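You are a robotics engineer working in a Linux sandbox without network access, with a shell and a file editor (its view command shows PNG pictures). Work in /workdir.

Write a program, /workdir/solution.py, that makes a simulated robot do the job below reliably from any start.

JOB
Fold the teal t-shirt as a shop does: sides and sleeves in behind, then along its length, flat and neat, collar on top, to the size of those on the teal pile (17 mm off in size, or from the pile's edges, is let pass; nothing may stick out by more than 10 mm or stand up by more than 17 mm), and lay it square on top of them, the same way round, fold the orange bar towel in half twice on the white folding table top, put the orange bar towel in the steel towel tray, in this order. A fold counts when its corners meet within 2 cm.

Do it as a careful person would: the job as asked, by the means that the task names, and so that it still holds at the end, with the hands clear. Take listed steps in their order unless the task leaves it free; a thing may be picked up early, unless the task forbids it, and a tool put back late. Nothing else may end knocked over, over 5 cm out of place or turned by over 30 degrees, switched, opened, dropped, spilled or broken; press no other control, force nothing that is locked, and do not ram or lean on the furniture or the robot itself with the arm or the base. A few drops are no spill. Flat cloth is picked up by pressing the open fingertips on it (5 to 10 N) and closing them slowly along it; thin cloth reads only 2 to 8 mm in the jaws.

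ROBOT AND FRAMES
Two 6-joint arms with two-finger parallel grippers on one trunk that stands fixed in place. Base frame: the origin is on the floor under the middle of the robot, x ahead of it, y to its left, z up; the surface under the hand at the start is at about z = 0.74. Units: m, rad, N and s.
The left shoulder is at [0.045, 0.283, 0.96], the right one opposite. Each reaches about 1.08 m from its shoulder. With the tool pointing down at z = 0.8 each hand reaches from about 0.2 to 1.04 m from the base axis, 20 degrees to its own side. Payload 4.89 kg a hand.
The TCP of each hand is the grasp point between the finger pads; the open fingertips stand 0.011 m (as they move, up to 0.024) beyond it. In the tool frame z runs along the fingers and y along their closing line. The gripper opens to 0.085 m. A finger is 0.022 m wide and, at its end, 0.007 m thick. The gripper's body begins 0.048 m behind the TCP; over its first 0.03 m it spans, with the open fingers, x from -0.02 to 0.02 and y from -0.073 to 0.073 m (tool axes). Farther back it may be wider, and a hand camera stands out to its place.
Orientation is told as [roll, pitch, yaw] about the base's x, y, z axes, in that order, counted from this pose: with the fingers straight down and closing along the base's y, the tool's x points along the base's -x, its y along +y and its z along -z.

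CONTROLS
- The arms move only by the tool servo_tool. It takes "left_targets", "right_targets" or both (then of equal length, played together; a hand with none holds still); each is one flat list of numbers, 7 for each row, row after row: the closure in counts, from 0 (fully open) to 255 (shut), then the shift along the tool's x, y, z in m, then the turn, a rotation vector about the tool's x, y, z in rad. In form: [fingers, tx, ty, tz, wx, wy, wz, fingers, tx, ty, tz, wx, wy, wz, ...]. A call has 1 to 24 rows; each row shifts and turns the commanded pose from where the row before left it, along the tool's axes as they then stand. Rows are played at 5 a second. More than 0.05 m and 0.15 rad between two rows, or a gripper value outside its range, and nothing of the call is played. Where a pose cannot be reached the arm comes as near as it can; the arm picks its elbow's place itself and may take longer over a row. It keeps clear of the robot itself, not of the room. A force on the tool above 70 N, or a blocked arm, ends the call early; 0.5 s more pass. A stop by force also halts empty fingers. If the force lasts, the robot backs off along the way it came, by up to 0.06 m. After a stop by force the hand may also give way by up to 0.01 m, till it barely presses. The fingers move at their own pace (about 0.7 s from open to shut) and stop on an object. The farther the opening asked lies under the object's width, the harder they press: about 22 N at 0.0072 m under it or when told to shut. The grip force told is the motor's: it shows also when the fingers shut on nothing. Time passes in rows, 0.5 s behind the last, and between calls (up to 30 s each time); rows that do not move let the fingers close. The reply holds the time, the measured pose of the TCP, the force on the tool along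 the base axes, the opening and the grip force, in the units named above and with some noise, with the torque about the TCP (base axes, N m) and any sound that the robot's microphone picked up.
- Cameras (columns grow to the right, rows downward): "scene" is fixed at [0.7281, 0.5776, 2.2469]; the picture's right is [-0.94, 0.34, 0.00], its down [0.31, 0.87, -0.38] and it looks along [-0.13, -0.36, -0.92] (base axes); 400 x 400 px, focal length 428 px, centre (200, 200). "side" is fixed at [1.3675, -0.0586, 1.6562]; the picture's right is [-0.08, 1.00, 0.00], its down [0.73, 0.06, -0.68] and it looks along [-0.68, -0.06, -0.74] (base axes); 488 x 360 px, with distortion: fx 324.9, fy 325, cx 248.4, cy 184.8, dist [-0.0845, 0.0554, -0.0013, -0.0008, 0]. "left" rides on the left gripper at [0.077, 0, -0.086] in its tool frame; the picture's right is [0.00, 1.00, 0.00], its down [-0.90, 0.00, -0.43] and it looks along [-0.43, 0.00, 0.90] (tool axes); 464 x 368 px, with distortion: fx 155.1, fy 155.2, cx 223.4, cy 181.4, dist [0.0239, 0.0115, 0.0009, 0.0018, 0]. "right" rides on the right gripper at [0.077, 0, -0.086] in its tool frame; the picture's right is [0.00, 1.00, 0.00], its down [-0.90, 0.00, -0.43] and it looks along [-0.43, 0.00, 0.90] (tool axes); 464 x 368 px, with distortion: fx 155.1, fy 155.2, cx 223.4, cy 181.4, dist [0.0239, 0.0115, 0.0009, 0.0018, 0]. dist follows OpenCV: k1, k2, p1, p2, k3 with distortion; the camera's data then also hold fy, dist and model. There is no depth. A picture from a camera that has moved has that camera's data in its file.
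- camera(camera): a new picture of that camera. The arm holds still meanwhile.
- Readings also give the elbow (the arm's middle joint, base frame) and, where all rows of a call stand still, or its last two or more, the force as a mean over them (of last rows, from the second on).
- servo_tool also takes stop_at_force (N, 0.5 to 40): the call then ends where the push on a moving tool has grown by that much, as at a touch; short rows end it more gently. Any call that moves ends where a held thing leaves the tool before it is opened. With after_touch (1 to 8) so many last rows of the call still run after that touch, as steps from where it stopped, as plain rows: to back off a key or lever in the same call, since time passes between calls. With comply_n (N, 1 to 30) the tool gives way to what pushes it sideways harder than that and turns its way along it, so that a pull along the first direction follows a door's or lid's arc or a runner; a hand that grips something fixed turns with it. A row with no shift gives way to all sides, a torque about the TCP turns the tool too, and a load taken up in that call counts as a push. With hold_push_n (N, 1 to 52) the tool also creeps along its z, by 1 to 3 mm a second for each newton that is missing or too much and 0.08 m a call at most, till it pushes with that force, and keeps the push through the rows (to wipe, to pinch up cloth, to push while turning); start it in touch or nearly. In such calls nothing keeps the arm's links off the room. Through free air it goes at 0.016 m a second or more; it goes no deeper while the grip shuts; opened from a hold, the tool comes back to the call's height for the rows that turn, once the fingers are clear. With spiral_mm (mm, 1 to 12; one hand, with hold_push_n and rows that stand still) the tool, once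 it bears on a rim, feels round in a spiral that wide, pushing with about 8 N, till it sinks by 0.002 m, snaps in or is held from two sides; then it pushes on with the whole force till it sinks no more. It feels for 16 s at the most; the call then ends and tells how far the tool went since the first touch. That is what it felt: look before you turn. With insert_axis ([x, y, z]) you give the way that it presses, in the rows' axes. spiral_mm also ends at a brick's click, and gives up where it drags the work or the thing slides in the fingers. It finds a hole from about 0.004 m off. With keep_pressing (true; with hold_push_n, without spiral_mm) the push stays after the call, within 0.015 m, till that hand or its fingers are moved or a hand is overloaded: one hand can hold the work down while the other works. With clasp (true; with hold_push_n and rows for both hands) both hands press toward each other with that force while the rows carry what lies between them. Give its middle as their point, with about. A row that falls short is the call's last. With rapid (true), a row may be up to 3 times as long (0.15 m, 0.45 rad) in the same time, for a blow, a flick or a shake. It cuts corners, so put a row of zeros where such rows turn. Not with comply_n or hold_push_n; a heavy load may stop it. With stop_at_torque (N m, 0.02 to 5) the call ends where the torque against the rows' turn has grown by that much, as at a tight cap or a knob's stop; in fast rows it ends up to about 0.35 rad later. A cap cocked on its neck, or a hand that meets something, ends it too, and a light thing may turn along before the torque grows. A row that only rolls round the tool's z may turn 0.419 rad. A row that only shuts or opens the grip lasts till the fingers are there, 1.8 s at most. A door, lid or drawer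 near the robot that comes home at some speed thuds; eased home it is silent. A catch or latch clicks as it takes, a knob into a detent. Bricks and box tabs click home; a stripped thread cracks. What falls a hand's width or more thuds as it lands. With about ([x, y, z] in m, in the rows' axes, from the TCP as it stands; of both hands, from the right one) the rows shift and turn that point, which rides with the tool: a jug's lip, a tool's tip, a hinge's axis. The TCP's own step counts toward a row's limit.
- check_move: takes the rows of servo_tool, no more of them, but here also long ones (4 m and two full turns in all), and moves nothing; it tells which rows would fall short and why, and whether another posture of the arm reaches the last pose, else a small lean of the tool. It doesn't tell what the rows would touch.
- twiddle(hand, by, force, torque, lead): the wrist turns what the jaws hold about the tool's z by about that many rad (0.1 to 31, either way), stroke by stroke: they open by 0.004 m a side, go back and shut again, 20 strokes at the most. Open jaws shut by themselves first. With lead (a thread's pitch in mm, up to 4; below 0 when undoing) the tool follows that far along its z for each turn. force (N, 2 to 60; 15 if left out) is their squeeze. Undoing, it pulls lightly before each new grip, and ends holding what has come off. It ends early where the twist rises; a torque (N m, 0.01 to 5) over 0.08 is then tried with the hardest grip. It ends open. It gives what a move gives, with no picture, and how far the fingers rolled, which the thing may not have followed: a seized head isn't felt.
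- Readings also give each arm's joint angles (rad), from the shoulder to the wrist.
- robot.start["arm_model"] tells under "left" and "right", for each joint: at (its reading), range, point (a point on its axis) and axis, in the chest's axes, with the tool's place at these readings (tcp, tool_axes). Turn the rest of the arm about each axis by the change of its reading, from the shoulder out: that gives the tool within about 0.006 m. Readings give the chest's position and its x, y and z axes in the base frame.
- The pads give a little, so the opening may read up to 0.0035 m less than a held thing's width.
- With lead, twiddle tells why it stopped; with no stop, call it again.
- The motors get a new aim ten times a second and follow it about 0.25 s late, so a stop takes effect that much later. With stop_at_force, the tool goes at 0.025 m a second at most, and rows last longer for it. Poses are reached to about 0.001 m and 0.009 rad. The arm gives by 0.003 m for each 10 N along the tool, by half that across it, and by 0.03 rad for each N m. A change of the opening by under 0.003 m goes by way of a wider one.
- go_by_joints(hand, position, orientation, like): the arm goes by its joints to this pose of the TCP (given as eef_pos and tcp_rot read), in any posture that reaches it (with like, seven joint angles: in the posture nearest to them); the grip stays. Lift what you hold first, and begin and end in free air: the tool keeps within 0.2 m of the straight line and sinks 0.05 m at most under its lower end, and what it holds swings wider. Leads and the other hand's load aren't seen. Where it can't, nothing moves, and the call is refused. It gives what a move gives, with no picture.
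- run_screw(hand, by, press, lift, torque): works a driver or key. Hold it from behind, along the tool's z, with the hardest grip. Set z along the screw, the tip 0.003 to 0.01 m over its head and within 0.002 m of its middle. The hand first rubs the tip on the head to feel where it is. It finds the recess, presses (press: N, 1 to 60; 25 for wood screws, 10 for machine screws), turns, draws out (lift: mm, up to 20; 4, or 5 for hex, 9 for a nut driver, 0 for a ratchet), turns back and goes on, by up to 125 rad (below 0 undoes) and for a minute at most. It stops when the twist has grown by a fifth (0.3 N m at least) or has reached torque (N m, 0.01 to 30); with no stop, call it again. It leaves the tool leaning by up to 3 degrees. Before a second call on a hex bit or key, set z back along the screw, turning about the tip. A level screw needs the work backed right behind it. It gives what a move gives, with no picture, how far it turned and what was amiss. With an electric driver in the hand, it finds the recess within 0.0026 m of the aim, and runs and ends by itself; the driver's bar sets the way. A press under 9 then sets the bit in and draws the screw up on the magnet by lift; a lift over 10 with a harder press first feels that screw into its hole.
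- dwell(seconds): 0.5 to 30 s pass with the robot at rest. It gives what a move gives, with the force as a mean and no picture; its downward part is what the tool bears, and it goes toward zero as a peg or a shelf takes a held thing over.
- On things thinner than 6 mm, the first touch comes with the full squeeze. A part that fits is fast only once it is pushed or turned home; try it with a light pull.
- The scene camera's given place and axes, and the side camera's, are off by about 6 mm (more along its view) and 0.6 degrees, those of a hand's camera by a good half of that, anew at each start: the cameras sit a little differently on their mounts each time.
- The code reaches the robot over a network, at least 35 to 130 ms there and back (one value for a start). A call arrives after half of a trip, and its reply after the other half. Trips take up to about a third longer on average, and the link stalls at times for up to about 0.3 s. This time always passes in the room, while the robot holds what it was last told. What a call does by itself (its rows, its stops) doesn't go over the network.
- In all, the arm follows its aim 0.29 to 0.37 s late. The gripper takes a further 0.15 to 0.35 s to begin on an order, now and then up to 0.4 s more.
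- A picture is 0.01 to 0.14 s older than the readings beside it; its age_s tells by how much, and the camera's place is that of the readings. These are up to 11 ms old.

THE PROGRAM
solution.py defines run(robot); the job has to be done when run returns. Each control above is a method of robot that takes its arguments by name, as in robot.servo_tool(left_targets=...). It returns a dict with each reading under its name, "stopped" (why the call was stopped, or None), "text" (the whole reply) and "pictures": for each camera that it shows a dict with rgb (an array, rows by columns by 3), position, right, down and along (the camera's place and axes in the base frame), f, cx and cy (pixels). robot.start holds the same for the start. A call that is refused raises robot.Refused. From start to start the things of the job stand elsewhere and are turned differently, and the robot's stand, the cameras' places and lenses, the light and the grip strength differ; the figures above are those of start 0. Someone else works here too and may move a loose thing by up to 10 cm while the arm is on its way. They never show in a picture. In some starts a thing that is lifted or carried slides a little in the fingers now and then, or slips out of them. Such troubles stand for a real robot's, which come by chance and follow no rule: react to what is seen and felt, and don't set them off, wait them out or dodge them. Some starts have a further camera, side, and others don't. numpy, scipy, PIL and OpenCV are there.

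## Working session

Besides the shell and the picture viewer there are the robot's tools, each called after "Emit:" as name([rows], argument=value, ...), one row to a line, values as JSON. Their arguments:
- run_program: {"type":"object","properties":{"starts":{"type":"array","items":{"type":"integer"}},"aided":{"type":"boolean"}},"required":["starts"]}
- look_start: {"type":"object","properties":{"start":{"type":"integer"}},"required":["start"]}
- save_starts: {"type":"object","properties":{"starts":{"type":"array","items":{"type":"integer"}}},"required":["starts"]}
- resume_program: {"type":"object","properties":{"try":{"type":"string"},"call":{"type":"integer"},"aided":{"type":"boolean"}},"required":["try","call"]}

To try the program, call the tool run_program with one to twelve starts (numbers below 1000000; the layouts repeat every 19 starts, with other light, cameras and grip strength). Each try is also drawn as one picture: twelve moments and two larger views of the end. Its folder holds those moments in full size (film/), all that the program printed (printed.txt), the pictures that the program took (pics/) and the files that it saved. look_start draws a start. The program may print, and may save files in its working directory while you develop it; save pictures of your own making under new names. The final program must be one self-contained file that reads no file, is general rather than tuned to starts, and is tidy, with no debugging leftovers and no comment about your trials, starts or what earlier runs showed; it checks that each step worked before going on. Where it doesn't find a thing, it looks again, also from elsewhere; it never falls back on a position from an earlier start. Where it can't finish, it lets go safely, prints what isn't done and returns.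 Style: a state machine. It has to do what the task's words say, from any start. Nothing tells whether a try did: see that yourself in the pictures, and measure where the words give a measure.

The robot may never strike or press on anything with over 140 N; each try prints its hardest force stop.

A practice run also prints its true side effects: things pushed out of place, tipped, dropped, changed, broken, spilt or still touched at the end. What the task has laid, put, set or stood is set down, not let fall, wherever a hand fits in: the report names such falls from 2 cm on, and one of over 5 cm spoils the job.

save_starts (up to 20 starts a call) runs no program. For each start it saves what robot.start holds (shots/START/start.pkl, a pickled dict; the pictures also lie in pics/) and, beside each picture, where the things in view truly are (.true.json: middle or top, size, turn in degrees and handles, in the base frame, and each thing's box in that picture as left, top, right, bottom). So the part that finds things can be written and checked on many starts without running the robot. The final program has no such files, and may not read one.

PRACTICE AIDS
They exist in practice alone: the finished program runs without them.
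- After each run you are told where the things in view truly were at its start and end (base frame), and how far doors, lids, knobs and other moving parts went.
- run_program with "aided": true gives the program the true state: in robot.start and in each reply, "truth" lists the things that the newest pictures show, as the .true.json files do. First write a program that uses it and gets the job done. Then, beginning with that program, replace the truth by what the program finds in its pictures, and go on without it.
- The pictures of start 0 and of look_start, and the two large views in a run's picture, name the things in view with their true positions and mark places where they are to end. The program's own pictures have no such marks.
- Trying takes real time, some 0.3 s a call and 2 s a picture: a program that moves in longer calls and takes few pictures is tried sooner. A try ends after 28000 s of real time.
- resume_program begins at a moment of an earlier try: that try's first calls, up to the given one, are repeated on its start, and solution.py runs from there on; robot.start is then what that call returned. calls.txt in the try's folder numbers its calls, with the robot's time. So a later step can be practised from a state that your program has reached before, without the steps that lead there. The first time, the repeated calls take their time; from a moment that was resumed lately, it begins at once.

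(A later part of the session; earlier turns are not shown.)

```bash
cd /workdir; cat dev/motion.py; echo ------; cat dev/x5.py; echo ------; cat dev/x4.py; echo -----; cat dev/log.py; echo ----; cat dev/build.py
```

```text
from collections import Counter
from contextlib import suppress
from enum import Enum, auto
from typing import NamedTuple

import cv2
import numpy as np
from scipy.optimize import least_squares
from scipy.spatial import cKDTree
from scipy.spatial.transform import Rotation

HANDS = ("left", "right")
SIDE = {"left": 1.0, "right": -1.0}
UP = np.array([0.0, 0.0, 1.0])
TOOL_DOWN = np.diag([-1.0, 1.0, -1.0])
TABLE = 0.74
HOVER = 0.87
TIP = 0.024
OPEN_TIP_RISE = 0.013
OPEN = 0.085
RADII = np.array([0.055, 0.06, 0.04, 0.042, 0.042, 0.042, 0.03, 0.028, 0.012])
CLEARANCE = np.where(np.minimum.outer(np.arange(9), np.arange(9)) >= 4, 0.036, 0.05)
YAW, LEAN, WIDTH, FIRM = 3, slice(4, 6), 6, 7


def unit(v):
    return v / np.maximum(np.linalg.norm(v, axis=-1, keepdims=True), 1e-9)


def heading(v):
    return float(np.arctan2(v[1], v[0]))


def direction(angle):
    return np.array([np.cos(angle), np.sin(angle)])


def leftward(v):
    return np.array([-v[1], v[0]])


def wrap(angle, period=2 * np.pi):
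    return (angle + period / 2) % period - period / 2


def other(hand):
    return HANDS[hand == "left"]


def hand_for(xy):
    return HANDS[int(xy[1] < 0)]


def closing_yaw(line, near=0.0):
    """The yaw nearest to near at which the fingers close along line."""
    return near + wrap(heading(line) - np.pi / 2 - near, np.pi)


def pose(xy, z, yaw, width, lean=(0.0, 0.0), firm=0.0):
    """Fingertips, yaw, the wrist's lean (rad, toward x and y), opening, and how firmly to keep that lean."""
    return np.array([xy[0], xy[1], z, yaw, lean[0], lean[1], width, firm], float)


def tilting(lean):
    return Rotation.from_rotvec(np.cross(UP, np.insert(lean, 2, 0.0, axis=-1)))


def tool_axes(poses):
    return (tilting(poses[..., LEAN]) * Rotation.from_rotvec(poses[..., YAW, None] * UP)).as_matrix() @ TOOL_DOWN


def posture(hand, tip, axes):
    """Capsules round an arm's links, its spare reach, and how near its wrist is to locking."""
    base = np.array([0.06, 0.42 * SIDE[hand], 0.96])
    upper, fore = 0.425, 0.392
    tx, ty, tz = axes[..., 0], axes[..., 1], axes[..., 2]
    wrist = tip - 0.266 * tz
    d = wrist - base
    swing = np.arctan2(d[:, 1], d[:, 0]) + SIDE[hand] * np.arcsin(np.minimum(0.134 / np.hypot(d[:, 0], d[:, 1]), 1))
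    ahead = np.stack([np.cos(swing), np.sin(swing), 0 * swing], -1)
    inward = SIDE[hand] * np.cross(ahead, UP)
    link = unit(SIDE[hand] * np.cross(inward, tz))
    end = wrist - 0.1 * link
    out, high = ((end - base) * ahead).sum(-1), end[:, 2] - base[2]
    span = np.hypot(out, high)
    rise = np.arctan2(high, out) + np.arccos(np.clip((span ** 2 + upper ** 2 - fore ** 2) / (2 * span * upper), -1, 1))
    elbow = base + upper * (np.cos(rise)[:, None] * ahead + np.sin(rise)[:, None] * UP)
    knuckle = tip - 0.1 * tz
    links = [(base + 0.138 * inward, elbow + 0.138 * inward), (elbow + 0.02 * inward, elbow + 0.15 * inward),
             (elbow + 0.007 * inward, end - 0.127 * inward), (end - 0.147 * inward, end), (end - 0.02 * link, wrist),
             (wrist - 0.025 * tz, tip - 0.11 * tz), (knuckle - 0.04 * ty, knuckle + 0.04 * ty),
             (tip - 0.12 * tz, tip - 0.115 * tz + 0.077 * tx), (knuckle, tip - 0.012 * tz)]
    spare = np.minimum(upper + fore - span, span - 0.22)
    return np.stack([np.stack(ends, 1) for ends in links], 1), spare, np.abs((inward * tz).sum(-1))


def gaps(one, two):
    """Distances between all capsules of two arms, row by row."""
    p, u = one[:, :, None, 0], one[:, :, None, 1] - one[:, :, None, 0]
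    q, v = two[:, None, :, 0], two[:, None, :, 1] - two[:, None, :, 0]
    w = p - q
    a, b, c, d, e = (u * u).sum(-1), (u * v).sum(-1), (v * v).sum(-1), (u * w).sum(-1), (v * w).sum(-1)
    s = np.clip((b * e - c * d) / np.maximum(a * c - b * b, 1e-12), 0, 1)
    t = np.clip((b * s + e) / c, 0, 1)
    s = np.clip((b * t - d) / a, 0, 1)
    return np.linalg.norm(w + s[..., None] * u - t[..., None] * v, axis=-1) - RADII[:, None] - RADII


def shortfalls(paths, most_lean):
    """Row by row, by how many metres the arms miss their reach, their clearances and the allowed lean."""
    misses, capsules = [], []
    for hand in HANDS:
        path = paths[hand]
        arm, spare, locking = posture(hand, path[:, :3], tool_axes(path))
        lowest = (arm[:, 5:8, :, 2].min(-1) - RADII[5:8]).min(-1)
        misses += [0.014 - spare, 0.1 * (locking - 0.92), path[:, 2] + 0.005 - lowest,
                   0.2 * (np.linalg.norm(path[:, LEAN], axis=1) - most_lean)]
        capsules.append(arm)
    misses.append(np.linalg.norm(np.maximum(CLEARANCE - gaps(*capsules), 0), axis=(1, 2)))
    return np.maximum(np.stack(misses, 1), 0)


def most_turn(a, b):
    """An upper bound on the angle through which the tool turns between two poses."""
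    return np.linalg.norm(b[3:6] - a[3:6]) * np.sqrt(1 + max(np.linalg.norm(a[LEAN]), np.linalg.norm(b[LEAN])) / 2)


def interpolate(start, goals, step):
    """Both hands' poses row by row through their goals; a hand with fewer goals waits."""
    paths = {hand: [start[hand]] for hand in HANDS}
    for k in range(max(map(len, goals.values()))):
        legs = {}
        for hand in HANDS:
            here = paths[hand][-1]
            legs[hand] = (here, goals[hand][k] if k < len(goals.get(hand, ())) else here)
        rows = max(max(np.linalg.norm(b[:3] - a[:3]) / step, most_turn(a, b) / 0.145, 1) for a, b in legs.values())
        for hand, (a, b) in legs.items():
            paths[hand] += list(np.linspace(a, b, int(np.ceil(rows - 1e-6)) + 1)[1:])
    return {hand: np.array(path) for hand, path in paths.items()}


class Plan:
    """A move through goals in which the wrists lean just enough to reach and to keep clear of each other."""

    def __init__(self, start, goals, step=0.045, most_lean=0.9):
        self.hands, self.most_lean = list(goals), most_lean
        self.paths = self.wished = interpolate(start, goals, step)
        self.cost = 0.0
        if self.shortfall() > 0:
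            rows = len(self.wished["left"]) - 1
            self.shape = (rows, len(self.hands), 2)
            fit = least_squares(self.strain, np.zeros(np.prod(self.shape)), self.slopes, max_nfev=40, ftol=1e-3)
            self.paths, self.cost = self.leaned(fit.x), fit.cost
        self.feasible = self.shortfall() < 0.004

    def shortfall(self):
        return shortfalls(self.paths, self.most_lean)[1:].max()

    def leaned(self, x):
        paths = {hand: path.copy() for hand, path in self.wished.items()}
        for i, hand in enumerate(self.hands):
            paths[hand][1:, LEAN] += x.reshape(self.shape)[:, i]
        return paths

    def row_strain(self, x):
        parts = [400 * shortfalls(self.leaned(x), self.most_lean)[1:]]
        for i, hand in enumerate(self.hands):
            extra, wished = x.reshape(self.shape)[:, i], self.wished[hand][1:]
            along_jaws = (extra * direction(wished[:, YAW] + np.pi / 2).T).sum(1)
            parts += [extra * (1 + 7 * wished[:, FIRM, None] ** 3), (60 * wished[:, FIRM] ** 3 * along_jaws)[:, None]]
        return np.hstack(parts)

    def strain(self, x):
        return np.concatenate([self.row_strain(x).ravel(), 4 * np.diff(x.reshape(self.shape), axis=0, prepend=0).ravel()])

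    def slopes(self, x):
        rows, width = self.shape[0], 2 * self.shape[1]
        here = self.row_strain(x)
        slopes = np.zeros((rows, here.shape[1], rows, width))
        for k in range(width):
            nudged = x.copy()
            nudged[k::width] += 1e-5
            slopes[np.arange(rows), :, np.arange(rows), k] = (self.row_strain(nudged) - here) / 1e-5
        return np.vstack([slopes.reshape(here.size, x.size), 4 * (np.eye(x.size) - np.eye(x.size, k=-width))])

    def end(self):
        return {hand: path[-1] for hand, path in self.paths.items()}


class Trouble(Exception):
    """A step did not go as planned."""


class Arms:
    """Keeps the commanded pose of both hands and turns paths into servo rows."""

    def __init__(self, robot):
        self.robot, self.reply, self.at = robot, robot.start, {}
        for hand in HANDS:
            self.at[hand] = pose((0, 0), 0, 0, 0 if self.reply[hand + "_grip_force"] > 5 else self.width(hand))
            self.at[hand] = self.measured(hand)

    def width(self, hand):
        return self.reply[hand + "_grip_width"]

    def squeeze(self, hand):
        return self.reply[hand + "_grip_force"]

    def push(self, hand):
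        return self.reply[hand + "_wrist_force"][2]

    def measured(self, hand):
        axes = Rotation.from_euler("xyz", self.reply[hand + "_tcp_rot"]).as_matrix() @ TOOL_DOWN
        tip = np.array(self.reply[hand + "_eef_pos"]) + TIP * axes[:, 2]
        lean = -unit(axes[:2, 2]) * np.arccos(np.clip(-axes[2, 2], -1, 1))
        yaw = heading(-(tilting(lean).inv().as_matrix() @ axes)[:, 0])
        return pose(tip, tip[2], yaw, self.at[hand][WIDTH], lean)

    def play(self, paths, **options):
        """Plays paths that begin at the commanded pose; returns whether they were played to the end."""
        fine = interpolate(self.at, {hand: list(path[1:]) for hand, path in paths.items()}, 0.046)
        rows = {}
        for hand in paths:
            axes = tool_axes(fine[hand])
            back = axes[:-1].transpose(0, 2, 1)
            shifts = (back @ np.diff(fine[hand][:, :3] - TIP * axes[..., 2], axis=0)[..., None])[..., 0]
            closure = np.clip(255 * (1 - fine[hand][1:, WIDTH] / OPEN), 0, 255)
            rows[hand] = np.column_stack([closure, shifts, Rotation.from_matrix(back @ axes[1:]).as_rotvec()]).round(6)
        count = len(fine["left"]) - 1
        for first in range(0, count, 24):
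            targets = {hand + "_targets": rows[hand][first:first + 24].ravel().tolist() for hand in paths}
            self.reply = self.robot.servo_tool(**targets, **options)
            cut_short = bool(self.reply["stopped"]) or "out of reach" in self.reply["text"]
            for hand in paths:
                self.at[hand] = fine[hand][min(first + 24, count)].copy()
                if cut_short:
                    self.at[hand] = self.measured(hand)
                elif "hold_push_n" in options:
                    self.at[hand][2] = self.measured(hand)[2] - 0.0003 * max(self.push(hand), 0)
            if cut_short:
                return False
        return True

    def go(self, goals, step=0.045, most_lean=0.9, **options):
        """Moves through the goals; open hands go on when cloth that they merely brushed is told to have left them."""
        for _ in range(3):
            plan = Plan(self.at, goals, step, most_lean)
            if not plan.feasible:
                raise Trouble("a move is out of reach")
            if self.play({hand: plan.paths[hand] for hand in goals}, **options):
                return
            if "left the tool" not in (self.reply["stopped"] or "") or any(self.at[hand][WIDTH] == 0 for hand in goals):
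                break
        raise Trouble(self.reply["stopped"] or "a move fell short")

    def changed(self, hand, by=(0, 0, 0), width=None):
        """The hand's commanded pose, shifted or with another opening."""
        new = self.at[hand].copy()
        new[:3] += by
        new[WIDTH] = new[WIDTH] if width is None else width
        return new

    def raised(self, hand):
        """The hand's commanded pose, lifted clear of all that lies on the table."""
        return self.changed(hand, UP * max(0, HOVER - self.at[hand][2]))

    def picture(self, camera):
        self.reply = {**self.reply, **self.robot.camera(camera=camera)}
        return self.reply["pictures"][camera]

    def dwell(self, seconds=0.5):
        self.reply = self.robot.dwell(seconds=seconds)

    def park(self, hands=HANDS):
        goals = {hand: [self.raised(hand), pose((0.45, 0.5 * SIDE[hand]), 1.02, 0, OPEN)] for hand in hands}
        if any(np.abs(goals[hand][1] - self.at[hand]).max() > 0.01 for hand in hands):
            self.go(goals)
------


def snap(self, tag):
    self.arms.picture(self.near); note("   laypics", tag, PICS[0] - 1)


def x_lay(self):
    slope, near, far, A, F = Slope(self.pile, self.near), self.near, self.far, self.arms, self.fingers
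    early, short, extra = slope.early, slope.short, V.get("extra", 0)

    def at(back, up=0):
        return {h: p + pose((0, 0), up, 0, 0) for h, p in slope.poses(back, short).items()}

    def both(*stops):
        F.carry({h: [s[h] for s in stops] for h in HANDS}, 0.025, MOST_LEAN + 0.05)
    F.carry({h: [at(0.225)[h]] for h in HANDS}, CARRY); snap(self, "top")
    last = max(early, 0.02)
    both(at(last + 0.055)); snap(self, "landed")
    if extra:
        both(at(last, extra)); snap(self, "taut")
    both(at(last), at(early)); snap(self, "both")
    self.shirt_laid, self.patted = True, False
    if early:
        F.let_go([far], 0.025)
        A.go({far: [A.changed(far, (-0.1, 0.15 * SIDE[far], 0.03))]}); snap(self, "freed")
        F.carry({near: [slope.poses(*a)[near] for a in ((min(early, 0.02), short), (0, short), (0, 0))]}, 0.015); snap(self, "end")
    F.let_go([near] if early else HANDS, 0.025, -0.01 * self.pile.along)
    return State.INSPECT_STACK


def profile(self, centre, d, tag):
    A, h = self.arms, self.near
    yaw = heading(d)
    up = pose(centre - 0.2 * d, 0.9, yaw, OPEN); down = pose(centre - 0.13 * d, 0.835, yaw, OPEN, -0.85 * d)
    try:
        A.go({h: [A.raised(h), up, down]}); A.picture(h); note("   profile", tag, PICS[0] - 1); A.go({h: [up]})
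    except Trouble:
        note("   no profile", tag)


def prepare():
    Job.lay_shirt = x_lay
    real = Job.pat_stack

    def pat_stack(self):
        out = real(self)
        d = self.pile.across * np.sign(self.pile.across[1]) * SIDE[self.near]
        centre = self.pile.point(0.04, 0)
        profile(self, centre, d, "farside"); profile(self, centre, -d, "nearside")
        return out
    Job.pat_stack = pat_stack
------


ROUND = [0]


def snap(self, hand):
    self.arms.picture(hand); note("   grippics", PICS[0] - 1)


def dump_shirt(self):
    hand = self.near
    ROUND[0] = 0
    xy = self.look_at
    self.fingers.hover({hand: (xy, 0.0)}, 0.05, np.array([1.0, 0]))
    self.fingers.pinch([hand], Bite(0.05, 0.002, 6, 0.001, 0.03))
    to = self.pile.origin + 0.06 * unit(self.pile.origin - self.tray.origin)
    self.arms.go({hand: [pose(xy, 1.1, 0, 0), pose(to, 1.1, 0, 0), pose(to, 0.9, 0, 0)]})
    self.fingers.let_go([hand], 0.03)
    self.shirt_laid = self.towel_begun = True
    return self.look(State.INSPECT_TOWEL, self.towel_at, 0.38)


def lower_finger_pose(edge, way, yaw, s, z, lean, width):
    """pose whose lower (outer) finger's pad tip is at s, z"""
    return pose(edge + way * (s - width / 2 * np.cos(lean)), TABLE + z + width / 2 * np.sin(lean), yaw, width, lean * way, firm=1)


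def x_lift(self):
    hand, far, towel, A, F = self.near, self.far, self.towel, self.arms, self.fingers
    method = V["m"][ROUND[0]]; note("  METHOD", method); kind, p = method[0], method[1:]
    self.crease = way = towel.along * np.sign(towel.along @ self.crease)
    edge = towel.origin + way * (TOWEL_SIZE[0] / 4 + 0.002)
    yaw = closing_yaw(way, SIDE[hand] * np.pi / 2)
    any_bite = lambda opening: Bite(opening, 0.007, 4, 0.001, 0.03)
    self.carry_lean = 0; A.park([far])
    if kind in ("narrow", "deepen"):
        opening, inner = p[:2]
        spots = {hand: (edge + way * (opening / 2 - inner), yaw)}
        F.hover(spots, opening, way, 0.1)
        F.lower([hand], TABLE + 0.007); F.rub({hand: 0.016}, 4, -way); snap(self, hand)
        F.shut([hand], QUARTER_TOWEL_BITE); snap(self, hand)
        if kind == "deepen":
            deeper, lean = p[2:]
            A.go({hand: [lower_finger_pose(edge, way, yaw, -0.016, 0.015, 0.3, 0), lower_finger_pose(edge, way, yaw, -0.014, 0.02, lean, 0)]}, 0.02)
            A.go({hand: [lower_finger_pose(edge, way, yaw, -0.014, 0.02, lean, w) for w in (0.01, 0.02, 0.02, 0.02, 0.02)]}); snap(self, hand)
            s, z = -0.014 - deeper * np.sin(lean), 0.02 - deeper * np.cos(lean)
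            A.go({hand: [lower_finger_pose(edge, way, yaw, s, z, lean, 0.02)]}, 0.005)
            A.go({hand: [lower_finger_pose(edge, way, yaw, s, z, lean, w) for w in (0.014, 0.01, 0.008)]})
            F.shut([hand], QUARTER_TOWEL_BITE); snap(self, hand)
    elif kind == "pleat":
        opening, inside, self.carry_lean = p
        yaw = closing_yaw(leftward(way), 0)
        spots = {hand: (edge - way * inside, yaw)}
        F.hover(spots, opening, way)
        F.lower([hand], TABLE + 0.007); F.rub({hand: 0.016}, 4, 0 * way); snap(self, hand)
        F.shut([hand], any_bite(opening)); snap(self, hand)
    elif kind == "under":
        deep, lean = p
        A.park()
        side = towel.across * np.sign(towel.across[1]) * SIDE[far]
        fyaw = closing_yaw(way, -SIDE[far] * np.pi / 2); yaw = closing_yaw(way, -SIDE[hand] * np.pi / 2)
        fspot = edge + side * 0.054
        F.hover({far: (fspot + way * (0.02 - 0.029), fyaw)}, 0.04, way, 0.1)
        F.lower([far], TABLE + 0.007); F.rub({far: 0.016}, 4, -way); F.shut([far], QUARTER_TOWEL_BITE)
        A.go({far: [pose(fspot - 0.02 * way + 0.004 * side, TABLE + 0.04, fyaw, 0, 0.3 * way + 0.35 * side)]}, 0.02)
        mid = edge - 0.004 * side
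        at = lambda s, z, w: lower_finger_pose(mid, way, yaw, s, z, lean, w)
        high = at(0.025, 0.12, 0.04); high[FIRM] = 0
        A.go({hand: [high, at(0.025, 0.03, 0.04), at(0.02, 0.008, 0.04)]}); snap(self, hand)
        A.go({hand: [at(-deep, 0.008, 0.04)]}, 0.01); snap(self, hand)
        A.go({far: [A.changed(far, 0.008 * np.append(way, 0) - 0.018 * UP)]}, 0.01)
        F.let_go([far], 0.02, 0.01 * way); A.park([far])
        A.go({hand: [at(-deep, 0.008, w) for w in (0.03, 0.022, 0.014, 0.01, 0.008)]})
        F.shut([hand], QUARTER_TOWEL_BITE); snap(self, hand)
    F.taken, F.way = {hand: (edge - 0.014 * way, yaw)}, way
    c = self.carry_lean
    F.carry({hand: [pose(edge - s * way, TABLE + z, yaw, 0, k * c * way) for s, z, k in ((0.032, 0.045, 0.6), (0.052, 0.08, 1), (0.092, 0.19, 1))]}, 0.025)
    snap(self, hand)
    return State.LAY_TOWEL


def x_lay(self):
    hand, A, F = self.near, self.arms, self.fingers
    yaw, way, c = F.taken[hand][1], self.crease, self.carry_lean
    ROUND[0] += 1
    last = ROUND[0] == len(V["m"])
    if last:
        turn = wrap(self.tray.angle - self.towel.angle, np.pi)
        if abs(yaw + turn) > 2.3:
            turn -= np.pi * np.sign(turn)
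        origin = self.tray.origin
    else:
        turn, origin = 0, np.array([0.58, 0.035 * SIDE[self.far]])
        F.carry({hand: [A.at[hand] + pose((-0.05, 0.25 * SIDE[hand]), 0, -0.8 * np.sign(yaw), 0)]})
    way = turning(turn) @ way
    path = [(-0.14, 0.19, 1), (-0.14, 0.145, 1), (-0.08, 0.135, 1), (0.03, 0.04, 1), (0.06, 0.025, 0.5)]
    F.carry({hand: [pose(origin + s * way, TABLE + z, yaw + turn, 0, k * c * way) for s, z, k in path]}, 0.025)
    if V["m"][ROUND[0] - 1][0] == "pleat":
        A.go({hand: [pose(origin + 0.07 * way, TABLE + 0.007 + 0.003 * last, yaw + turn, 0, firm=1)]}, 0.011)
        F.set_openings({hand: 0.016}); F.rub({hand: 0.05}, 2, 0 * way)
        F.let_go([hand], 0.05)
    else:
        F.let_go([hand], 0.035)
    self.crease, self.towel_laid = way, last
    return State.INSPECT_TRAY if last else self.look(State.INSPECT_TOWEL, origin, 0.25)


def prepare():
    Job.inspect_shirt, Job.lift_towel, Job.lay_towel = dump_shirt, x_lift, x_lay
    del AFTER["inspect_shirt"]
-----


import time
T0 = time.time()
LOG = open("log.txt", "w")
V = {}
PICS = [0]


def note(*a):
    print(*a, file=LOG, flush=True)


def show(A, tag, hands=HANDS):
    r = A.reply
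    note("  ", tag, "t=%.1f real=%.0f" % (r["time"], time.time() - T0), r["stopped"] or "", *["| %s %s w%.1f f%.0f Fz%.1f" % (h[0], np.round(A.measured(h)[:6], 3).tolist(), 1000 * A.width(h), r[h + "_grip_force"], A.push(h)) for h in hands])


def truth(A, name):
    for o in A.reply.get("truth") or []:
        if o["name"] == name: note("   TRUTH", name[:6], o["centre"], o.get("corners", o.get("yaw")), o.get("top_z", ""))


def spy(cls, name, after=None, before=None):
    real = getattr(cls, name)

    def wrapped(self, *a, **k):
        if before: before(self, *a, **k)
        try:
            out = real(self, *a, **k)
        except Trouble as e:
            if cls is Job: show(self.arms, "TROUBLE %s" % e)
            raise
        if after: after(self, out, *a, **k)
        return out
    setattr(cls, name, wrapped)


def counted(self, out, camera):
    PICS[0] += 1


def play_note(self, out, paths, **k):
    if not out: show(self, "CUT")


def where(p):
    return "%s %.1f" % (p.origin.round(4), np.degrees(p.angle)) if p else None


def fit_note(f):
    note("   fit", where(f), "err %.4f %.4f" % (f.error, f.worst), "extent", f.local.min(0).round(3), f.local.max(0).round(3))


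spy(Arms, "picture", counted)
spy(Arms, "play", play_note)
spy(Fingers, "rub", lambda s, o, hands, *a, **k: show(s.arms, "gathered", hands))
spy(Fingers, "set_openings", lambda s, o, *rows: show(s.arms, "shut" if len(rows) == 1 else "rebite", rows[0]) if not any(rows[-1].values()) else None)
spy(Fingers, "carry", lambda s, o, goals, *a: show(s.arms, "carried", list(goals)))
spy(Fingers, "pat", lambda s, o, hand, *a: show(s.arms, "patted", [hand]))
spy(Eyes, "cloth", lambda s, o, centre, colour, *a: (note("   pics", PICS[0] - 2, PICS[0] - 1), truth(s.arms, "teal t-shirt" if colour == "teal" else "orange bar towel")))
spy(Eyes, "pile", lambda s, o, *a: (note("   pile", where(o)), truth(s.arms, "folded teal t-shirt")))
spy(Eyes, "tray", lambda s, o, *a: (note("   tray", where(o)), truth(s.arms, "steel towel tray")))
spy(Eyes, "cloth_shift", lambda s, o, hands: note("   shift %.4f hoverpics" % o, PICS[0] - len(hands)))
spy(Eyes, "glance_at_pile", lambda s, o, *a: note("   overpics", where(o), PICS[0] - 1))
spy(Eyes, "glance_at_tray", lambda s, o, *a: note("   traypics", where(o), PICS[0] - 1))
spy(Slope, "__init__", lambda s, o, *a: note("   slope early %.2f short %.2f" % (s.early, s.short)))
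AFTER = {"inspect_shirt": lambda s: fit_note(s.shirt), "inspect_towel": lambda s: fit_note(s.towel),
         "inspect_stack": lambda s: note("   stack", s.stack.min(0).round(3), s.stack.max(0).round(3))}
HOOK = [None]


def instrument(state):
    name = state.name.lower()

    def after(s, out):
        AFTER.get(name, lambda s: None)(s)
        if HOOK[0]: HOOK[0](state.name, s)
    spy(Job, name, after, lambda s: note(state.name, "t=%.1f" % s.arms.reply["time"]))


def run(robot):
    V.update(VARIANTS.get(robot.start["left_eef_pos"][0]) or {}); note(V)
    globals().update({k: v for k, v in V.items() if k.isupper()})
    HOOK[0] = robot.hook if type(robot).__name__ == "Mock" else None
    if not globals().get("READY"):
        globals()["READY"] = True
        prepare()
        for state in State:
            if state is not State.DONE: instrument(state)
    job = Job(robot)
    job.work()
    note("END", job.undone, "t=%.1f real=%.0f" % (job.arms.reply["time"], time.time() - T0))
----
import sys,pickle
# usage: build.py exp.py "{start:variant,...}"
V=eval(sys.argv[2])
K={pickle.load(open(f'shots/{s}/start.pkl','rb'))['left_eef_pos'][0]:v for s,v in V.items()}
assert len(K)==len(V)
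open('solution.py','w').write(''.join(open(f).read() for f in ['dev/motion.py','dev/vision.py','dev/job.py','dev/log.py',sys.argv[1]])+'\n\nVARIANTS = %r\n'%K)
print(list(V))
```

```bash
cd /workdir; cat dev/vision.py; sed -n 372,385p dev/job.py; cat dev/dryall4.sh dev/dryall.sh; cat dev/tag.py; cat dev/vw.py
```

```text
FLAT_SIDE = [(0, 0.1665), (0.261, 0.1665), (0.247, 0.202), (0.338, 0.259), (0.403, 0.148)]
FOLDED_SIDE = [(0, 0.085), (0.428, 0.085)]
NECK = [(0.436, 0.068), (0.448, 0.055), (0.436, 0.03), (0.432, 0)]
PILE_SHAPE = np.array([(-0.103, -0.079), (-0.086, -0.086), (0.069, -0.091), (0.087, -0.087), (0.107, -0.045), (0.096, 0),
                       (0.107, 0.052), (0.088, 0.089), (0.072, 0.092), (-0.087, 0.084), (-0.104, 0.076), (-0.11, 0)])
PILE_SIZE = np.array([0.229, 0.189])
PILE_TOP = 0.782
TOWEL_SIZE = np.array([0.336, 0.258])
TRAY_RIM = np.array([0.223, 0.183])
RIM_TOP = 0.76
FINGER_ROW = 203
LETTER_STROKE = 0.006


def turning(angle):
    return np.array([direction(angle), leftward(direction(angle))]).T


def box_shape(size, middle=(0, 0)):
    return np.array([(1, -1), (1, 1), (-1, 1), (-1, -1)]) * size / 2 + middle


def shirt_shape(left, right):
    """The shirt's outline from the hem's middle, x toward the collar, given its left and right sides."""
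    return np.vstack([np.array(right + NECK[:-1]) * (1, -1), (left + NECK)[::-1]])


def border_shapes(size, width):
    """Four bands along the sides of a box."""
    return [box_shape(size + (width - size) * axis, sign * size / 2 * axis) for axis in np.eye(2) for sign in (1, -1)]


def project(picture, points):
    d = points - np.asarray(picture["position"])
    depth = np.maximum(d @ np.asarray(picture["along"]), 1e-3)
    x, y = d @ np.asarray(picture["right"]) / depth, d @ np.asarray(picture["down"]) / depth
    k1, k2, p1, p2, k3 = picture["dist"] if picture.get("dist") is not None else np.zeros(5)
    r2 = np.minimum(x * x + y * y, 9.0)
    gain = 1 + r2 * (k1 + r2 * (k2 + r2 * k3))
    x, y = x * gain + 2 * p1 * x * y + p2 * (r2 + 2 * x * x), y * gain + p1 * (r2 + 2 * y * y) + 2 * p2 * x * y
    return picture["f"] * x + picture["cx"] - 0.5, picture.get("fy", picture["f"]) * y + picture["cy"] - 0.5


class Place:
    """A point and a heading on the table."""

    def __init__(self, origin, angle):
        self.origin, self.angle = np.asarray(origin, float), angle
        self.along, self.across = turning(angle).T

    def point(self, along, across):
        return self.origin + along * self.along + across * self.across

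    def to_base(self, points):
        return self.origin + points @ turning(self.angle).T

    def to_local(self, points):
        return (points - self.origin) @ turning(self.angle)

    def headings(self, step):
        """Headings round its own, so many degrees apart."""
        return self.angle + np.radians(np.arange(-30, 31, step))

    def halfway(self, place):
        return Place((self.origin + place.origin) / 2, heading(self.along + place.along))

    def agrees(self, place, within):
        return np.linalg.norm(self.origin - place.origin) < within and abs(wrap(self.angle - place.angle)) < 0.15


class Blob:
    """The outline of a patch of colour in the base frame; its edge is the part that the view does not cut off."""

    def __init__(self, points, in_view=slice(None)):
        moments = cv2.moments(points.astype(np.float32))
        self.points, self.edge, self.area = points, points[in_view], moments["m00"]
        self.whole = len(self.edge) == len(points)
        self.centre = np.array([moments["m10"], moments["m01"]]) / moments["m00"]


def largest(blobs):
    return max(blobs, key=lambda blob: blob.area)


class TopView:
    """Hand pictures redrawn on a level plane, each point from the nearest camera, balanced so that the table is white."""

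    def __init__(self, pictures, centre, half, z, pixel=0.001, blind=0):
        self.corner, self.pixel = np.asarray(centre) - half, pixel
        xs, ys = (np.arange(0, 2 * h, pixel) for h in np.broadcast_to(half, 2))
        grid = np.stack(np.broadcast_arrays(xs[None] + self.corner[0], ys[:, None] + self.corner[1], z), -1)
        self.rgb, nearest = np.zeros(grid.shape, np.float32), np.full(grid.shape[:2], np.inf)
        for picture in pictures:
            u, v = (np.clip(c, -9, 9999).astype(np.float32) for c in project(picture, grid))
            seen = (u > 1) & (u < picture["rgb"].shape[1] - 2) & (v > 1) & (v < FINGER_ROW)
            seen &= np.abs(u - picture["cx"]) >= blind
            rgb = cv2.remap(np.ascontiguousarray(picture["rgb"]), u, v, cv2.INTER_CUBIC).astype(np.float32)
            sample = picture["rgb"][::4, ::4].reshape(-1, 3)
            darkest = sample.min(1)
            white = np.median(sample[darkest >= np.percentile(darkest, 85)], axis=0)
            distance = np.where(seen, np.linalg.norm(grid - picture["position"], axis=-1), np.inf)
            self.rgb[distance < nearest] = rgb[distance < nearest] / np.maximum(white, 1)
            nearest = np.minimum(nearest, distance)
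        self.seen = np.isfinite(nearest)

    def area_of(self, polygon):
        corners = np.round((polygon - self.corner) / self.pixel).astype(np.int32)
        return cv2.fillPoly(np.zeros(self.seen.shape, np.uint8), [corners], 1) > 0

    def mask(self, colour):
        red, green, blue = np.moveaxis(self.rgb, -1, 0)
        more, less = (green, red) if colour == "teal" else (red, blue)
        tint = cv2.GaussianBlur((more - less) / (more + less + 0.08), (0, 0), 0.001 / self.pixel)
        strong = tint[tint > 0.17]
        if strong.size * self.pixel ** 2 < 0.002:
            return np.zeros(tint.shape, np.uint8)
        mask = (tint > (0.32 if colour == "teal" else 0.4) * np.median(strong)).astype(np.uint8)
        mask = cv2.morphologyEx(mask, cv2.MORPH_CLOSE, np.ones((int(LETTER_STROKE / self.pixel) | 1,) * 2, np.uint8))
        return cv2.morphologyEx(mask, cv2.MORPH_OPEN, np.ones((3, 3), np.uint8))

    def blobs(self, colour, apart=None, within=None):
        """The patches of a colour that lie outside one polygon and inside another."""
        mask = self.mask(colour)
        if apart is not None:
            mask[self.area_of(apart)] = 0
        if within is not None:
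            mask[~self.area_of(within)] = 0
        contours = cv2.findContours(mask, cv2.RETR_EXTERNAL, cv2.CHAIN_APPROX_NONE)[0]
        inside = cv2.erode(np.pad(self.seen[1:-1, 1:-1], 1).astype(np.uint8), np.ones((5, 5), np.uint8))
        return [Blob(self.corner + self.pixel * c[:, 0], inside[c[:, 0, 1], c[:, 0, 0]] > 0)
                for c in contours if cv2.contourArea(c) * self.pixel ** 2 > 0.003]

    def search(self, layers, angles):
        """Where polygons, moved and turned together, cover the most of their fields; and how well, from 0 to 1."""
        reach = int(max(np.linalg.norm(polygon, axis=1).max() for _, polygon in layers) / self.pixel) + 2
        best, place = 0.0, None
        for angle in angles:
            score = 0
            for field, polygon in layers:
                corners = np.round(16 * (polygon @ turning(angle).T / self.pixel + reach)).astype(np.int32)
                stencil = cv2.fillPoly(np.zeros((2 * reach + 1,) * 2, np.float32), [corners], 1, shift=4)
                cover = cv2.filter2D(field.astype(np.float32), -1, stencil / stencil.sum(), borderType=cv2.BORDER_CONSTANT)
                score = score + np.log(np.maximum(cover, 0.02)) / len(layers)
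            _, peak, _, at = cv2.minMaxLoc(score)
            if np.exp(peak) > best:
                best, place = np.exp(peak), Place(self.corner + self.pixel * np.array(at), angle)
        return place, best

    def find_pile(self, angles):
        """A teal box of the pile's size with a clear border; its heading is known but for a half turn."""
        teal = self.mask("teal")
        layers = [(teal, band) for band in border_shapes(PILE_SIZE - 0.045, 0.016)]
        layers += [(1 - teal, band) for band in border_shapes(PILE_SIZE + 0.008, 0.016)]
        place, score = self.search(layers, angles)
        return place if score > 0.7 else None

    def fit_pile(self, angles):
        """The pile's top shirt, heading toward its collar."""
        box = self.find_pile(angles)
        blobs = self.blobs("teal", within=box.to_base(box_shape(PILE_SIZE + 0.025))) if box else []
        if not blobs:
            return None
        blob = largest(blobs)
        points = blob.centre + (blob.points - blob.centre) * np.sqrt(Blob(PILE_SHAPE).area / blob.area)
        return best_fit(points, PILE_SHAPE, (box.angle, box.angle + np.pi))

    def find_tray(self, angles):
        """The dark line of the tray's rim."""
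        cloth = cv2.dilate(self.mask("teal") | self.mask("orange"), np.ones((3, 3), np.uint8))
        grey = np.where(self.seen, self.rgb.mean(-1), 0).astype(np.float32)
        dark = cv2.morphologyEx(grey, cv2.MORPH_BLACKHAT, np.ones((int(0.026 / self.pixel) | 1,) * 2, np.uint8))
        dark = np.minimum(dark / 0.35, 1) * (1 - cloth) * self.seen
        place, score = self.search([(dark, band) for band in border_shapes(TRAY_RIM, 0.009)], angles)
        return place if score > 0.12 else None


class Fit(Place):
    """The place and heading at which a shape best matches outline points."""

    def __init__(self, points, shape, angle, origin=None):
        sides = list(zip(shape, np.roll(shape, -1, 0)))
        runs = [np.linspace(a, b, int(np.linalg.norm(b - a) / 0.001) + 2) for a, b in sides]
        normals = np.vstack([np.tile(-leftward(unit(b - a)), (len(run), 1)) for (a, b), run in zip(sides, runs)])
        tree = cKDTree(np.vstack(runs))
        super().__init__(points.mean(0) - turning(angle) @ tree.data.mean(0) if origin is None else origin, angle)
        for _ in range(25):
            self.local = self.to_local(points)
            distance, nearest = tree.query(self.local)
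            normal = normals[nearest]
            miss = ((self.local - tree.data[nearest]) * normal).sum(1)
            weight = 1 / np.hypot(1, distance / 0.006)
            slopes = np.column_stack([normal, self.local[:, 0] * normal[:, 1] - self.local[:, 1] * normal[:, 0]])
            step = np.linalg.lstsq(slopes * weight[:, None], miss * weight, rcond=None)[0]
            super().__init__(self.to_base(step[:2]), self.angle + step[2])
        self.points, self.error = points, distance.mean()
        self.typical, self.worst = np.percentile(distance, (50, 99))

    def edge(self, axis, near, span):
        """The line through the outline where its coordinate axis is about near, over a span of the other one."""
        value, run = self.local[:, axis], self.local[:, 1 - axis]
        chosen = (np.abs(value - near) < 0.04) & (run > min(span)) & (run < max(span))
        if chosen.sum() < 10:
            raise Trouble("an edge is not where it should be")
        return np.poly1d(np.polyfit(run[chosen], value[chosen], 1))


def best_fit(points, shape, angles):
    return min((Fit(points, shape, angle) for angle in angles), key=lambda fit: fit.error)
        spots, goals = self.fingers.share_out(points, way, path)
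        self.approach(spots, bite.opening, way)
        self.fingers.pinch(HANDS, bite)
        self.fingers.carry(goals)
        self.fingers.let_go(HANDS, 0.02, 0.01 * way)

    def fold_first_side(self):
        """The lift is so low that the sleeve's tip doubles back and cannot stick out on the other side."""
        side = -np.sign(self.shirt.across @ (self.pile.origin - self.shirt.origin))
        points = [self.shirt.point(along, side * across) for along, across in zip(SIDE_GRIPS, FIRST_CREASE)]
        path = [(-0.02, 0.07), (-0.07, FIRST_LIFT), (FIRST_LIFT - 0.1, 0.035), (FIRST_LIFT - 0.07, 0.03)]
        self.fold_under(points, side * self.shirt.across, path, SIDE_BITE)
        return self.look(State.INSPECT_SHIRT, self.shirt.point(0.22, side * 0.03), 0.42)

#!/bin/bash
# dry-runs solution.py for two lists of starts in parallel
for k in 0 1; do (d=/tmp/dry$k; mkdir -p $d; cd $d; ln -sfn /workdir/dev dev; ln -sfn /workdir/shots shots; cp /workdir/solution.py .; OMP_NUM_THREADS=1 OPENBLAS_NUM_THREADS=1 python dev/dry4.py "($1)[$k::2]" > out.txt 2>&1) & done; wait; cat /tmp/dry0/out.txt /tmp/dry1/out.txt
#!/bin/bash
# dry-runs solution.py for two lists of starts in parallel
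for k in 0 1; do (d=/tmp/dry$k; mkdir -p $d; cd $d; ln -sfn /workdir/dev dev; ln -sfn /workdir/shots shots; cp /workdir/solution.py .; OMP_NUM_THREADS=1 OPENBLAS_NUM_THREADS=1 python dev/dry.py "($1)[$k::2]" > out.txt 2>&1) & done; wait; cat /tmp/dry0/out.txt /tmp/dry1/out.txt
"""tag.py RUN starts tag k n cols scale [flip]: montage of the n pictures from the k-th logged tag"""
import sys,glob,subprocess,cv2,numpy as np
run=sys.argv[1]; S=eval(sys.argv[2]); tag=sys.argv[3]; ks=eval(sys.argv[4]); n=int(sys.argv[5]); cols=int(sys.argv[6]); sc=float(sys.argv[7]); crop=eval(sys.argv[8]) if len(sys.argv)>8 else None
ims=[]
for s in S:
    F=[f for f in sorted(glob.glob(f'runs/{run}_start{s}/pics/*.png')) if '/000_' not in f]
    L=[int(l.split()[-1]) for l in open(f'runs/{run}_start{s}/log.txt') if l.strip().startswith(tag)]
    for k in ks:
        for j in range(n):
            im=cv2.imread(F[L[k]+j]) if k<len(L) else np.zeros((368,464,3),np.uint8)
            if crop: im=im[crop[0]:crop[1],crop[2]:crop[3]]
            if tag=='profile': im=im[::-1,::-1]
            im=cv2.resize(im,None,fx=sc,fy=sc,interpolation=cv2.INTER_CUBIC); cv2.putText(im,f'{s}:{k}.{j}',(4,16),0,0.6,(0,0,255),2); ims.append(im)
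while len(ims)%cols: ims.append(ims[0]*0)
cv2.imwrite('dev/o.png',np.vstack([np.hstack(ims[i:i+cols]) for i in range(0,len(ims),cols)]))
"""vw.py RUN starts what [out]: what = list of (STATE, k[, j]) -> k-th look logged in that state; drawn from above"""
import sys,glob,re; sys.path.insert(0,'dev')
from tmpl import *
def looks(run,s):
    L=open(f'runs/{run}_start{s}/log.txt').read().split('\n'); F=[f for f in sorted(glob.glob(f'runs/{run}_start{s}/pics/*.png')) if '/000_' not in f]
    out=[]; prev=state=None
    for i,l in enumerate(L):
        if re.match(r'^[A-Z_]+ t=',l): prev,state=state,l.split()[0]
        if l.strip().startswith('pics'):
            a,b=map(int,l.split()[1:3]); fit=next((x for x in L[i+1:i+3] if x.strip().startswith('fit')),None)
            if fit: m=re.match(r'\s*fit \[(.*?)\] (\S+)',fit); fit=(np.array(m[1].split(),float),np.radians(float(m[2])))
            out.append(dict(state=state,prev=prev,files=(F[a],F[b]),fit=fit))
    return out
def tile(run,s,name,k,j=0,res=0.001):
    T=truth(s%19); LL=[l for l in looks(run,s) if l['state']==name or (l['prev']==name and l['state'].startswith('INSPECT'))]
    if name in ('INSPECT_STACK','INSPECT_TRAY'): LL=[l for l in LL if l['state']==name]
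    size={'INSPECT_STACK':(0.15,0.13),'INSPECT_TRAY':(0.15,0.13),'FOLD_TOWEL_TWICE':(0.12,0.1),'FOLD_TOWEL_ONCE':(0.19,0.1),'SLIDE_TOWEL':(0.19,0.16),'FOLD_FIRST_SIDE':(0.25,0.28),'FIND_THINGS':(0.25,0.28)}.get(name,(0.25,0.13))
    try: l=LL[k]
    except IndexError: return np.zeros((len(np.arange(size[0],-size[0],-res)),len(np.arange(-size[1],size[1],res)),3),np.uint8)
    box=None; z=0.745
    if name=='INSPECT_STACK': p=T['folded teal t-shirt']; c=p['centre'][:2]; a=np.radians(p['yaw']+90); box=(0.1145,0.0945); z=0.796
    elif name=='INSPECT_TRAY': p=T['towel tray']; c=p['top'][:2]; a=np.radians(p['yaw'])
    elif l['fit'] is None: c=np.array(load(l['files'][0])['position'][:2]); a=0
    else:
        c,a=l['fit']
        if 'TOWEL' not in name: c=c+0.22*np.array([np.cos(a),np.sin(a)])
    u=np.array([np.cos(a),np.sin(a)])
    im,ok=warp(load(l['files'][j]),np.array(c),u,-size[0],size[0],size[1],z,res); im=np.ascontiguousarray(im.clip(0,255).astype(np.uint8))
    if box:
        q=lambda s,t:(int((t+size[1])/res),int((size[0]-s)/res)); cv2.rectangle(im,q(box[0],-box[1]),q(-box[0],box[1]),(255,0,0),1)
    cv2.putText(im,str(s),(4,16),0,0.6,(255,0,0),2); return im
if __name__=='__main__':
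    run=sys.argv[1]; S=eval(sys.argv[2]); rows=[]; per=int(sys.argv[4]) if len(sys.argv)>4 else 6
    for w in sys.argv[3].split(','):
        p=w.split(':'); ims=[tile(run,s,p[0],int(p[1]) if len(p)>1 else 0,int(p[2]) if len(p)>2 else 0,float(p[3]) if len(p)>3 else 0.001) for s in S]
        while len(ims)%per: ims.append(ims[0]*0)
        rows+=[np.hstack(ims[i:i+per]) for i in range(0,len(ims),per)]
    W=max(r.shape[1] for r in rows); save('dev/o.png',np.vstack([np.pad(r,((0,0),(0,W-r.shape[1]),(0,0))) for r in rows]))
```

```bash
cd /workdir; ls runs; ls runs/017* | head -30; cat dev/sk.py; cat dev/cs.py; cat dev/lg.sh
```

```text
002_start0
003_start0
003_start1
003_start6
005_start0
005_start1
005_start10
005_start12
005_start13
005_start14
005_start2
005_start4
005_start6
005_start7
005_start8
005_start9
006_start0
006_start1
006_start10
006_start12
006_start13
006_start14
006_start2
006_start4
006_start6
006_start7
006_start8
006_start9
007_start0
007_start1
007_start10
007_start12
007_start13
007_start14
007_start2
007_start4
007_start6
007_start7
007_start8
007_start9
008_start0
008_start1
008_start10
008_start12
008_start13
008_start14
008_start2
008_start4
008_start6
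008_start7
008_start8
008_start9
009_start190
009_start191
009_start192
009_start193
009_start194
009_start195
009_start196
009_start197
009_start198
009_start199
009_start200
009_start201
010_start0
010_start10
010_start13
010_start14
010_start16
010_start18
010_start2
010_start3
010_start5
010_start6
010_start7
010_start9
011_start0
011_start1
011_start10
011_start14
011_start16
011_start17
011_start2
011_start3
011_start4
011_start5
011_start6
011_start7
012_start16
014_start19
014_start20
014_start22
014_start23
014_start24
014_start25
014_start27
014_start30
014_start32
014_start34
014_start35
014_start36
015_start13
015_start14
015_start16
015_start19
015_start22
015_start24
015_start25
015_start32
015_start34
015_start35
015_start36
015_start7
016_start11
016_start15
016_start21
016_start26
016_start28
016_start29
016_start31
016_start33
016_start37
016_start38
016_start41
016_start51
017_start0
017_start13
017_start14
017_start15
017_start16
017_start17
017_start18
017_start2
017_start3
017_start6
017_start8
017_start9
runs/017_start0:
calls.txt
film
film.png
log.txt
pics
printed.txt
solution.py

runs/017_start13:
calls.txt
film
film.png
log.txt
pics
printed.txt
solution.py

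runs/017_start14:
calls.txt
film
film.png
log.txt
pics
printed.txt
solution.py

runs/017_start15:
calls.txt
film
"""sk.py RUN starts: pose of the print and outline of each stack in the true pile's frame (mm; +right = near-hand side)"""
import sys; sys.path.insert(0,'dev')
from vw import *
def measure(run,s,k=-1):
    T=truth(s%19); LL=[l for l in looks(run,s) if 'STACK' in l['state'] and l['state']!='STACK_SHIRT']
    if not LL: return None
    p=T['folded teal t-shirt']; c=np.array(p['centre'][:2]); a=np.radians(p['yaw']+90); u=np.array([np.cos(a),np.sin(a)]); res=0.0005; R=[]; ims=[]
    for f in LL[k]['files']:
        im,ok=warp(load(f),c,u,-0.16,0.16,0.14,0.797,res); im=im.clip(0,255); ims.append(im)
        w=np.median(im.reshape(-1,3)[im.reshape(-1,3).min(1)>np.percentile(im.min(2),85)],axis=0); n=im/w
        t=cv2.GaussianBlur((n[...,1]-n[...,0])/(n[...,1]+n[...,0]+0.08),(0,0),1.5); m=(t>0.4*np.median(t[t>0.17])).astype(np.uint8)
        C=max(cv2.findContours(m,cv2.RETR_EXTERNAL,cv2.CHAIN_APPROX_NONE)[0],key=cv2.contourArea); full=cv2.drawContours(m*0,[C],-1,1,-1)
        g=n[...,0]*cv2.erode(full,np.ones((41,41),np.uint8)); hi=np.percentile(g[g>0],99.5); lo=np.median(g[g>0]); L=g>(0.45*hi+0.55*lo)
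        ys,xs=np.nonzero(L); X=xs*res-0.14; Y=0.16-ys*res
        cx,cy=X.mean(),Y.mean()
        best=max(np.radians(np.arange(-12,12,0.25)),key=lambda th:(np.histogram((Y-cy)*np.cos(th)+(X-cx)*np.sin(th),bins=np.arange(-.08,.08,.001))[0]**2).sum())
        P=C[:,0]; PX=P[:,0]*res-0.14; PY=0.16-P[:,1]*res
        def side(y0,y1): q=PX[(PY>y0)&(PY<y1)]; return q.min(),q.max()
        e=np.percentile(PY,3)
        R.append([cx,cy,np.degrees(best)/1000,*side(0.03,0.1),*side(e+0.015,e+0.04),PY.min(),PY.max()])
    return 1000*np.mean(R,0),ims
if __name__=='__main__':
    for run,S in zip(sys.argv[1::2],sys.argv[2::2]):
        for s in eval(S):
            r=measure(run,s)
            if r is None: continue
            r=r[0]; L=open(f'runs/{run}_start{s}/log.txt').read(); sl=re.findall(r'slope early (\S+) short (\S+)',L); tz=re.findall(r'TRUTH teal.* (0\.\d+)\n',L)
            print(run,'%4d L%2d'%(s,s%19),'print x%5.1f y%5.1f cw%5.1f | collar %4.0f %4.0f w%4.0f c%4.0f| fold %4.0f %4.0f w%4.0f c%4.0f| len %4.0f %4.0f %4.0f'%(*r[:5],r[4]-r[3],(r[4]+r[3])/2,*r[5:7],r[6]-r[5],(r[6]+r[5])/2,*r[7:],r[8]-r[7]),*(sl[-1] if sl else ''),*tz[-1:],L.split('\n')[0][:90] if run>'013' else '')
import sys,re,numpy as np
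run=sys.argv[1]
for s in eval(sys.argv[2]):
    L=open(f'runs/{run}_start{s}/log.txt').read().split('\n')
    P=[l for l in L if 'TRUTH folded' in l and '0.771]' in l]; 
    if not P: continue
    m=re.search(r'\[(.*?)\] (\S+)',P[-1]); c=np.array(eval(m[1]))[:2]; a=np.radians(float(m[2])+90); R=np.array([[np.cos(a),np.sin(a)],[-np.sin(a),np.cos(a)]])
    T=[l for l in L if 'TRUTH teal' in l]; t=T[-1]; C=np.array(eval(re.search(r'(\[\[.*\]\])',t)[1])); q=(C[:,:2]-c)@R.T*1000
    top=q[q[:,0]>0]; bot=q[q[:,0]<0]
    st=[l for l in L if l.strip().startswith('stack')]
    strip=[l for l in L if l.strip().startswith('fit')][2]
    print(s,'collar',top[np.argsort(top[:,1])].round().astype(int).tolist(),'w %.0f'%np.ptp(top[:,1]),'fold',bot[np.argsort(bot[:,1])].round().astype(int).tolist(),'w %.0f'%np.ptp(bot[:,1]),t.split()[-1],st[-1].strip(),strip.split('extent')[1])
#!/bin/bash
# usage: lg.sh RUN START : compact log
sed -e 's/\[[^]]*\] w/w/g' -e 's/ real=[0-9]*//' runs/$1_start$2/log.txt | grep -v "gathered\|pics \|TRUTH folded\|TRUTH steel" | cut -c1-${3:-170}
```

```bash
cd /workdir; python dev/tag.py 017 "[15,9,6,17,2,13]" profile "[0,1]" 1 3 1.6 "(0,230,40,424)"; python dev/sk.py 017 "[0,2,3,6,8,9,13,14,15,16,17,18]"
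```

```text
017    0 L 0 print x  9.5 y -2.9 cw  4.4 | collar  -92  110 w 203 c   9| fold  -88   83 w 171 c  -2| len -118  121  238 0.08 0.00 0.814 {}
017    2 L 2 print x  6.9 y -6.6 cw  1.0 | collar  -86   94 w 180 c   4| fold  -78   84 w 162 c   3| len -119  114  233 0.03 0.00 0.812 {'extra': 0.042}
017    3 L 3 print x  5.6 y -5.8 cw  2.8 | collar  -88  102 w 190 c   7| fold  -84   87 w 171 c   1| len -116  121  236 0.08 0.01 0.812 {'extra': 0.028}
017    6 L 6 print x  1.4 y -7.1 cw -2.8 | collar  -87   98 w 185 c   5| fold  -81   85 w 166 c   2| len -121  118  238 0.06 0.00 0.811 {'extra': 0.042}
017    8 L 8 print x 10.6 y -3.0 cw  5.0 | collar  -98  111 w 208 c   7| fold  -90   84 w 175 c  -3| len -119  122  242 0.04 0.00 0.813 {'extra': 0.028}
017    9 L 9 print x -0.3 y-10.5 cw -0.9 | collar  -94   94 w 187 c  -0| fold  -89   80 w 169 c  -4| len -119  115  234 0.08 0.01 0.812 {'extra': 0.042}
017   13 L13 print x  6.0 y -8.8 cw  1.0 | collar  -93   90 w 184 c  -1| fold  -86   81 w 168 c  -2| len -111  115  226 0.08 0.03 0.812 {'extra': 0.028, 'MOST_LEAN': 0.95}
017   14 L14 print x  4.1 y-13.7 cw  1.6 | collar  -87  111 w 198 c  12| fold  -85   85 w 170 c  -0| len -131  114  244 0.07 0.00 0.809 {'extra': 0.028}
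017   15 L15 print x  5.9 y -9.7 cw  1.9 | collar  -86  102 w 188 c   8| fold  -82   83 w 165 c   1| len -124  115  239 0.05 0.00 0.811 {}
017   16 L16 print x  4.2 y -7.6 cw -2.6 | collar  -89  103 w 193 c   7| fold  -83   81 w 164 c  -1| len -113  116  229 0.08 0.03 0.81 {'extra': 0.028, 'MOST_LEAN': 0.95}
017   17 L17 print x  0.6 y-12.8 cw -0.5 | collar  -87  103 w 190 c   8| fold  -82   85 w 167 c   1| len -122  113  235 0.00 0.00 0.811 {'extra': 0.028, 'MOST_LEAN': 0.95}
017   18 L18 print x  3.7 y -3.7 cw -0.8 | collar  -87  104 w 192 c   9| fold  -78   84 w 162 c   3| len -117  115  232 0.03 0.00 0.812 {}
```

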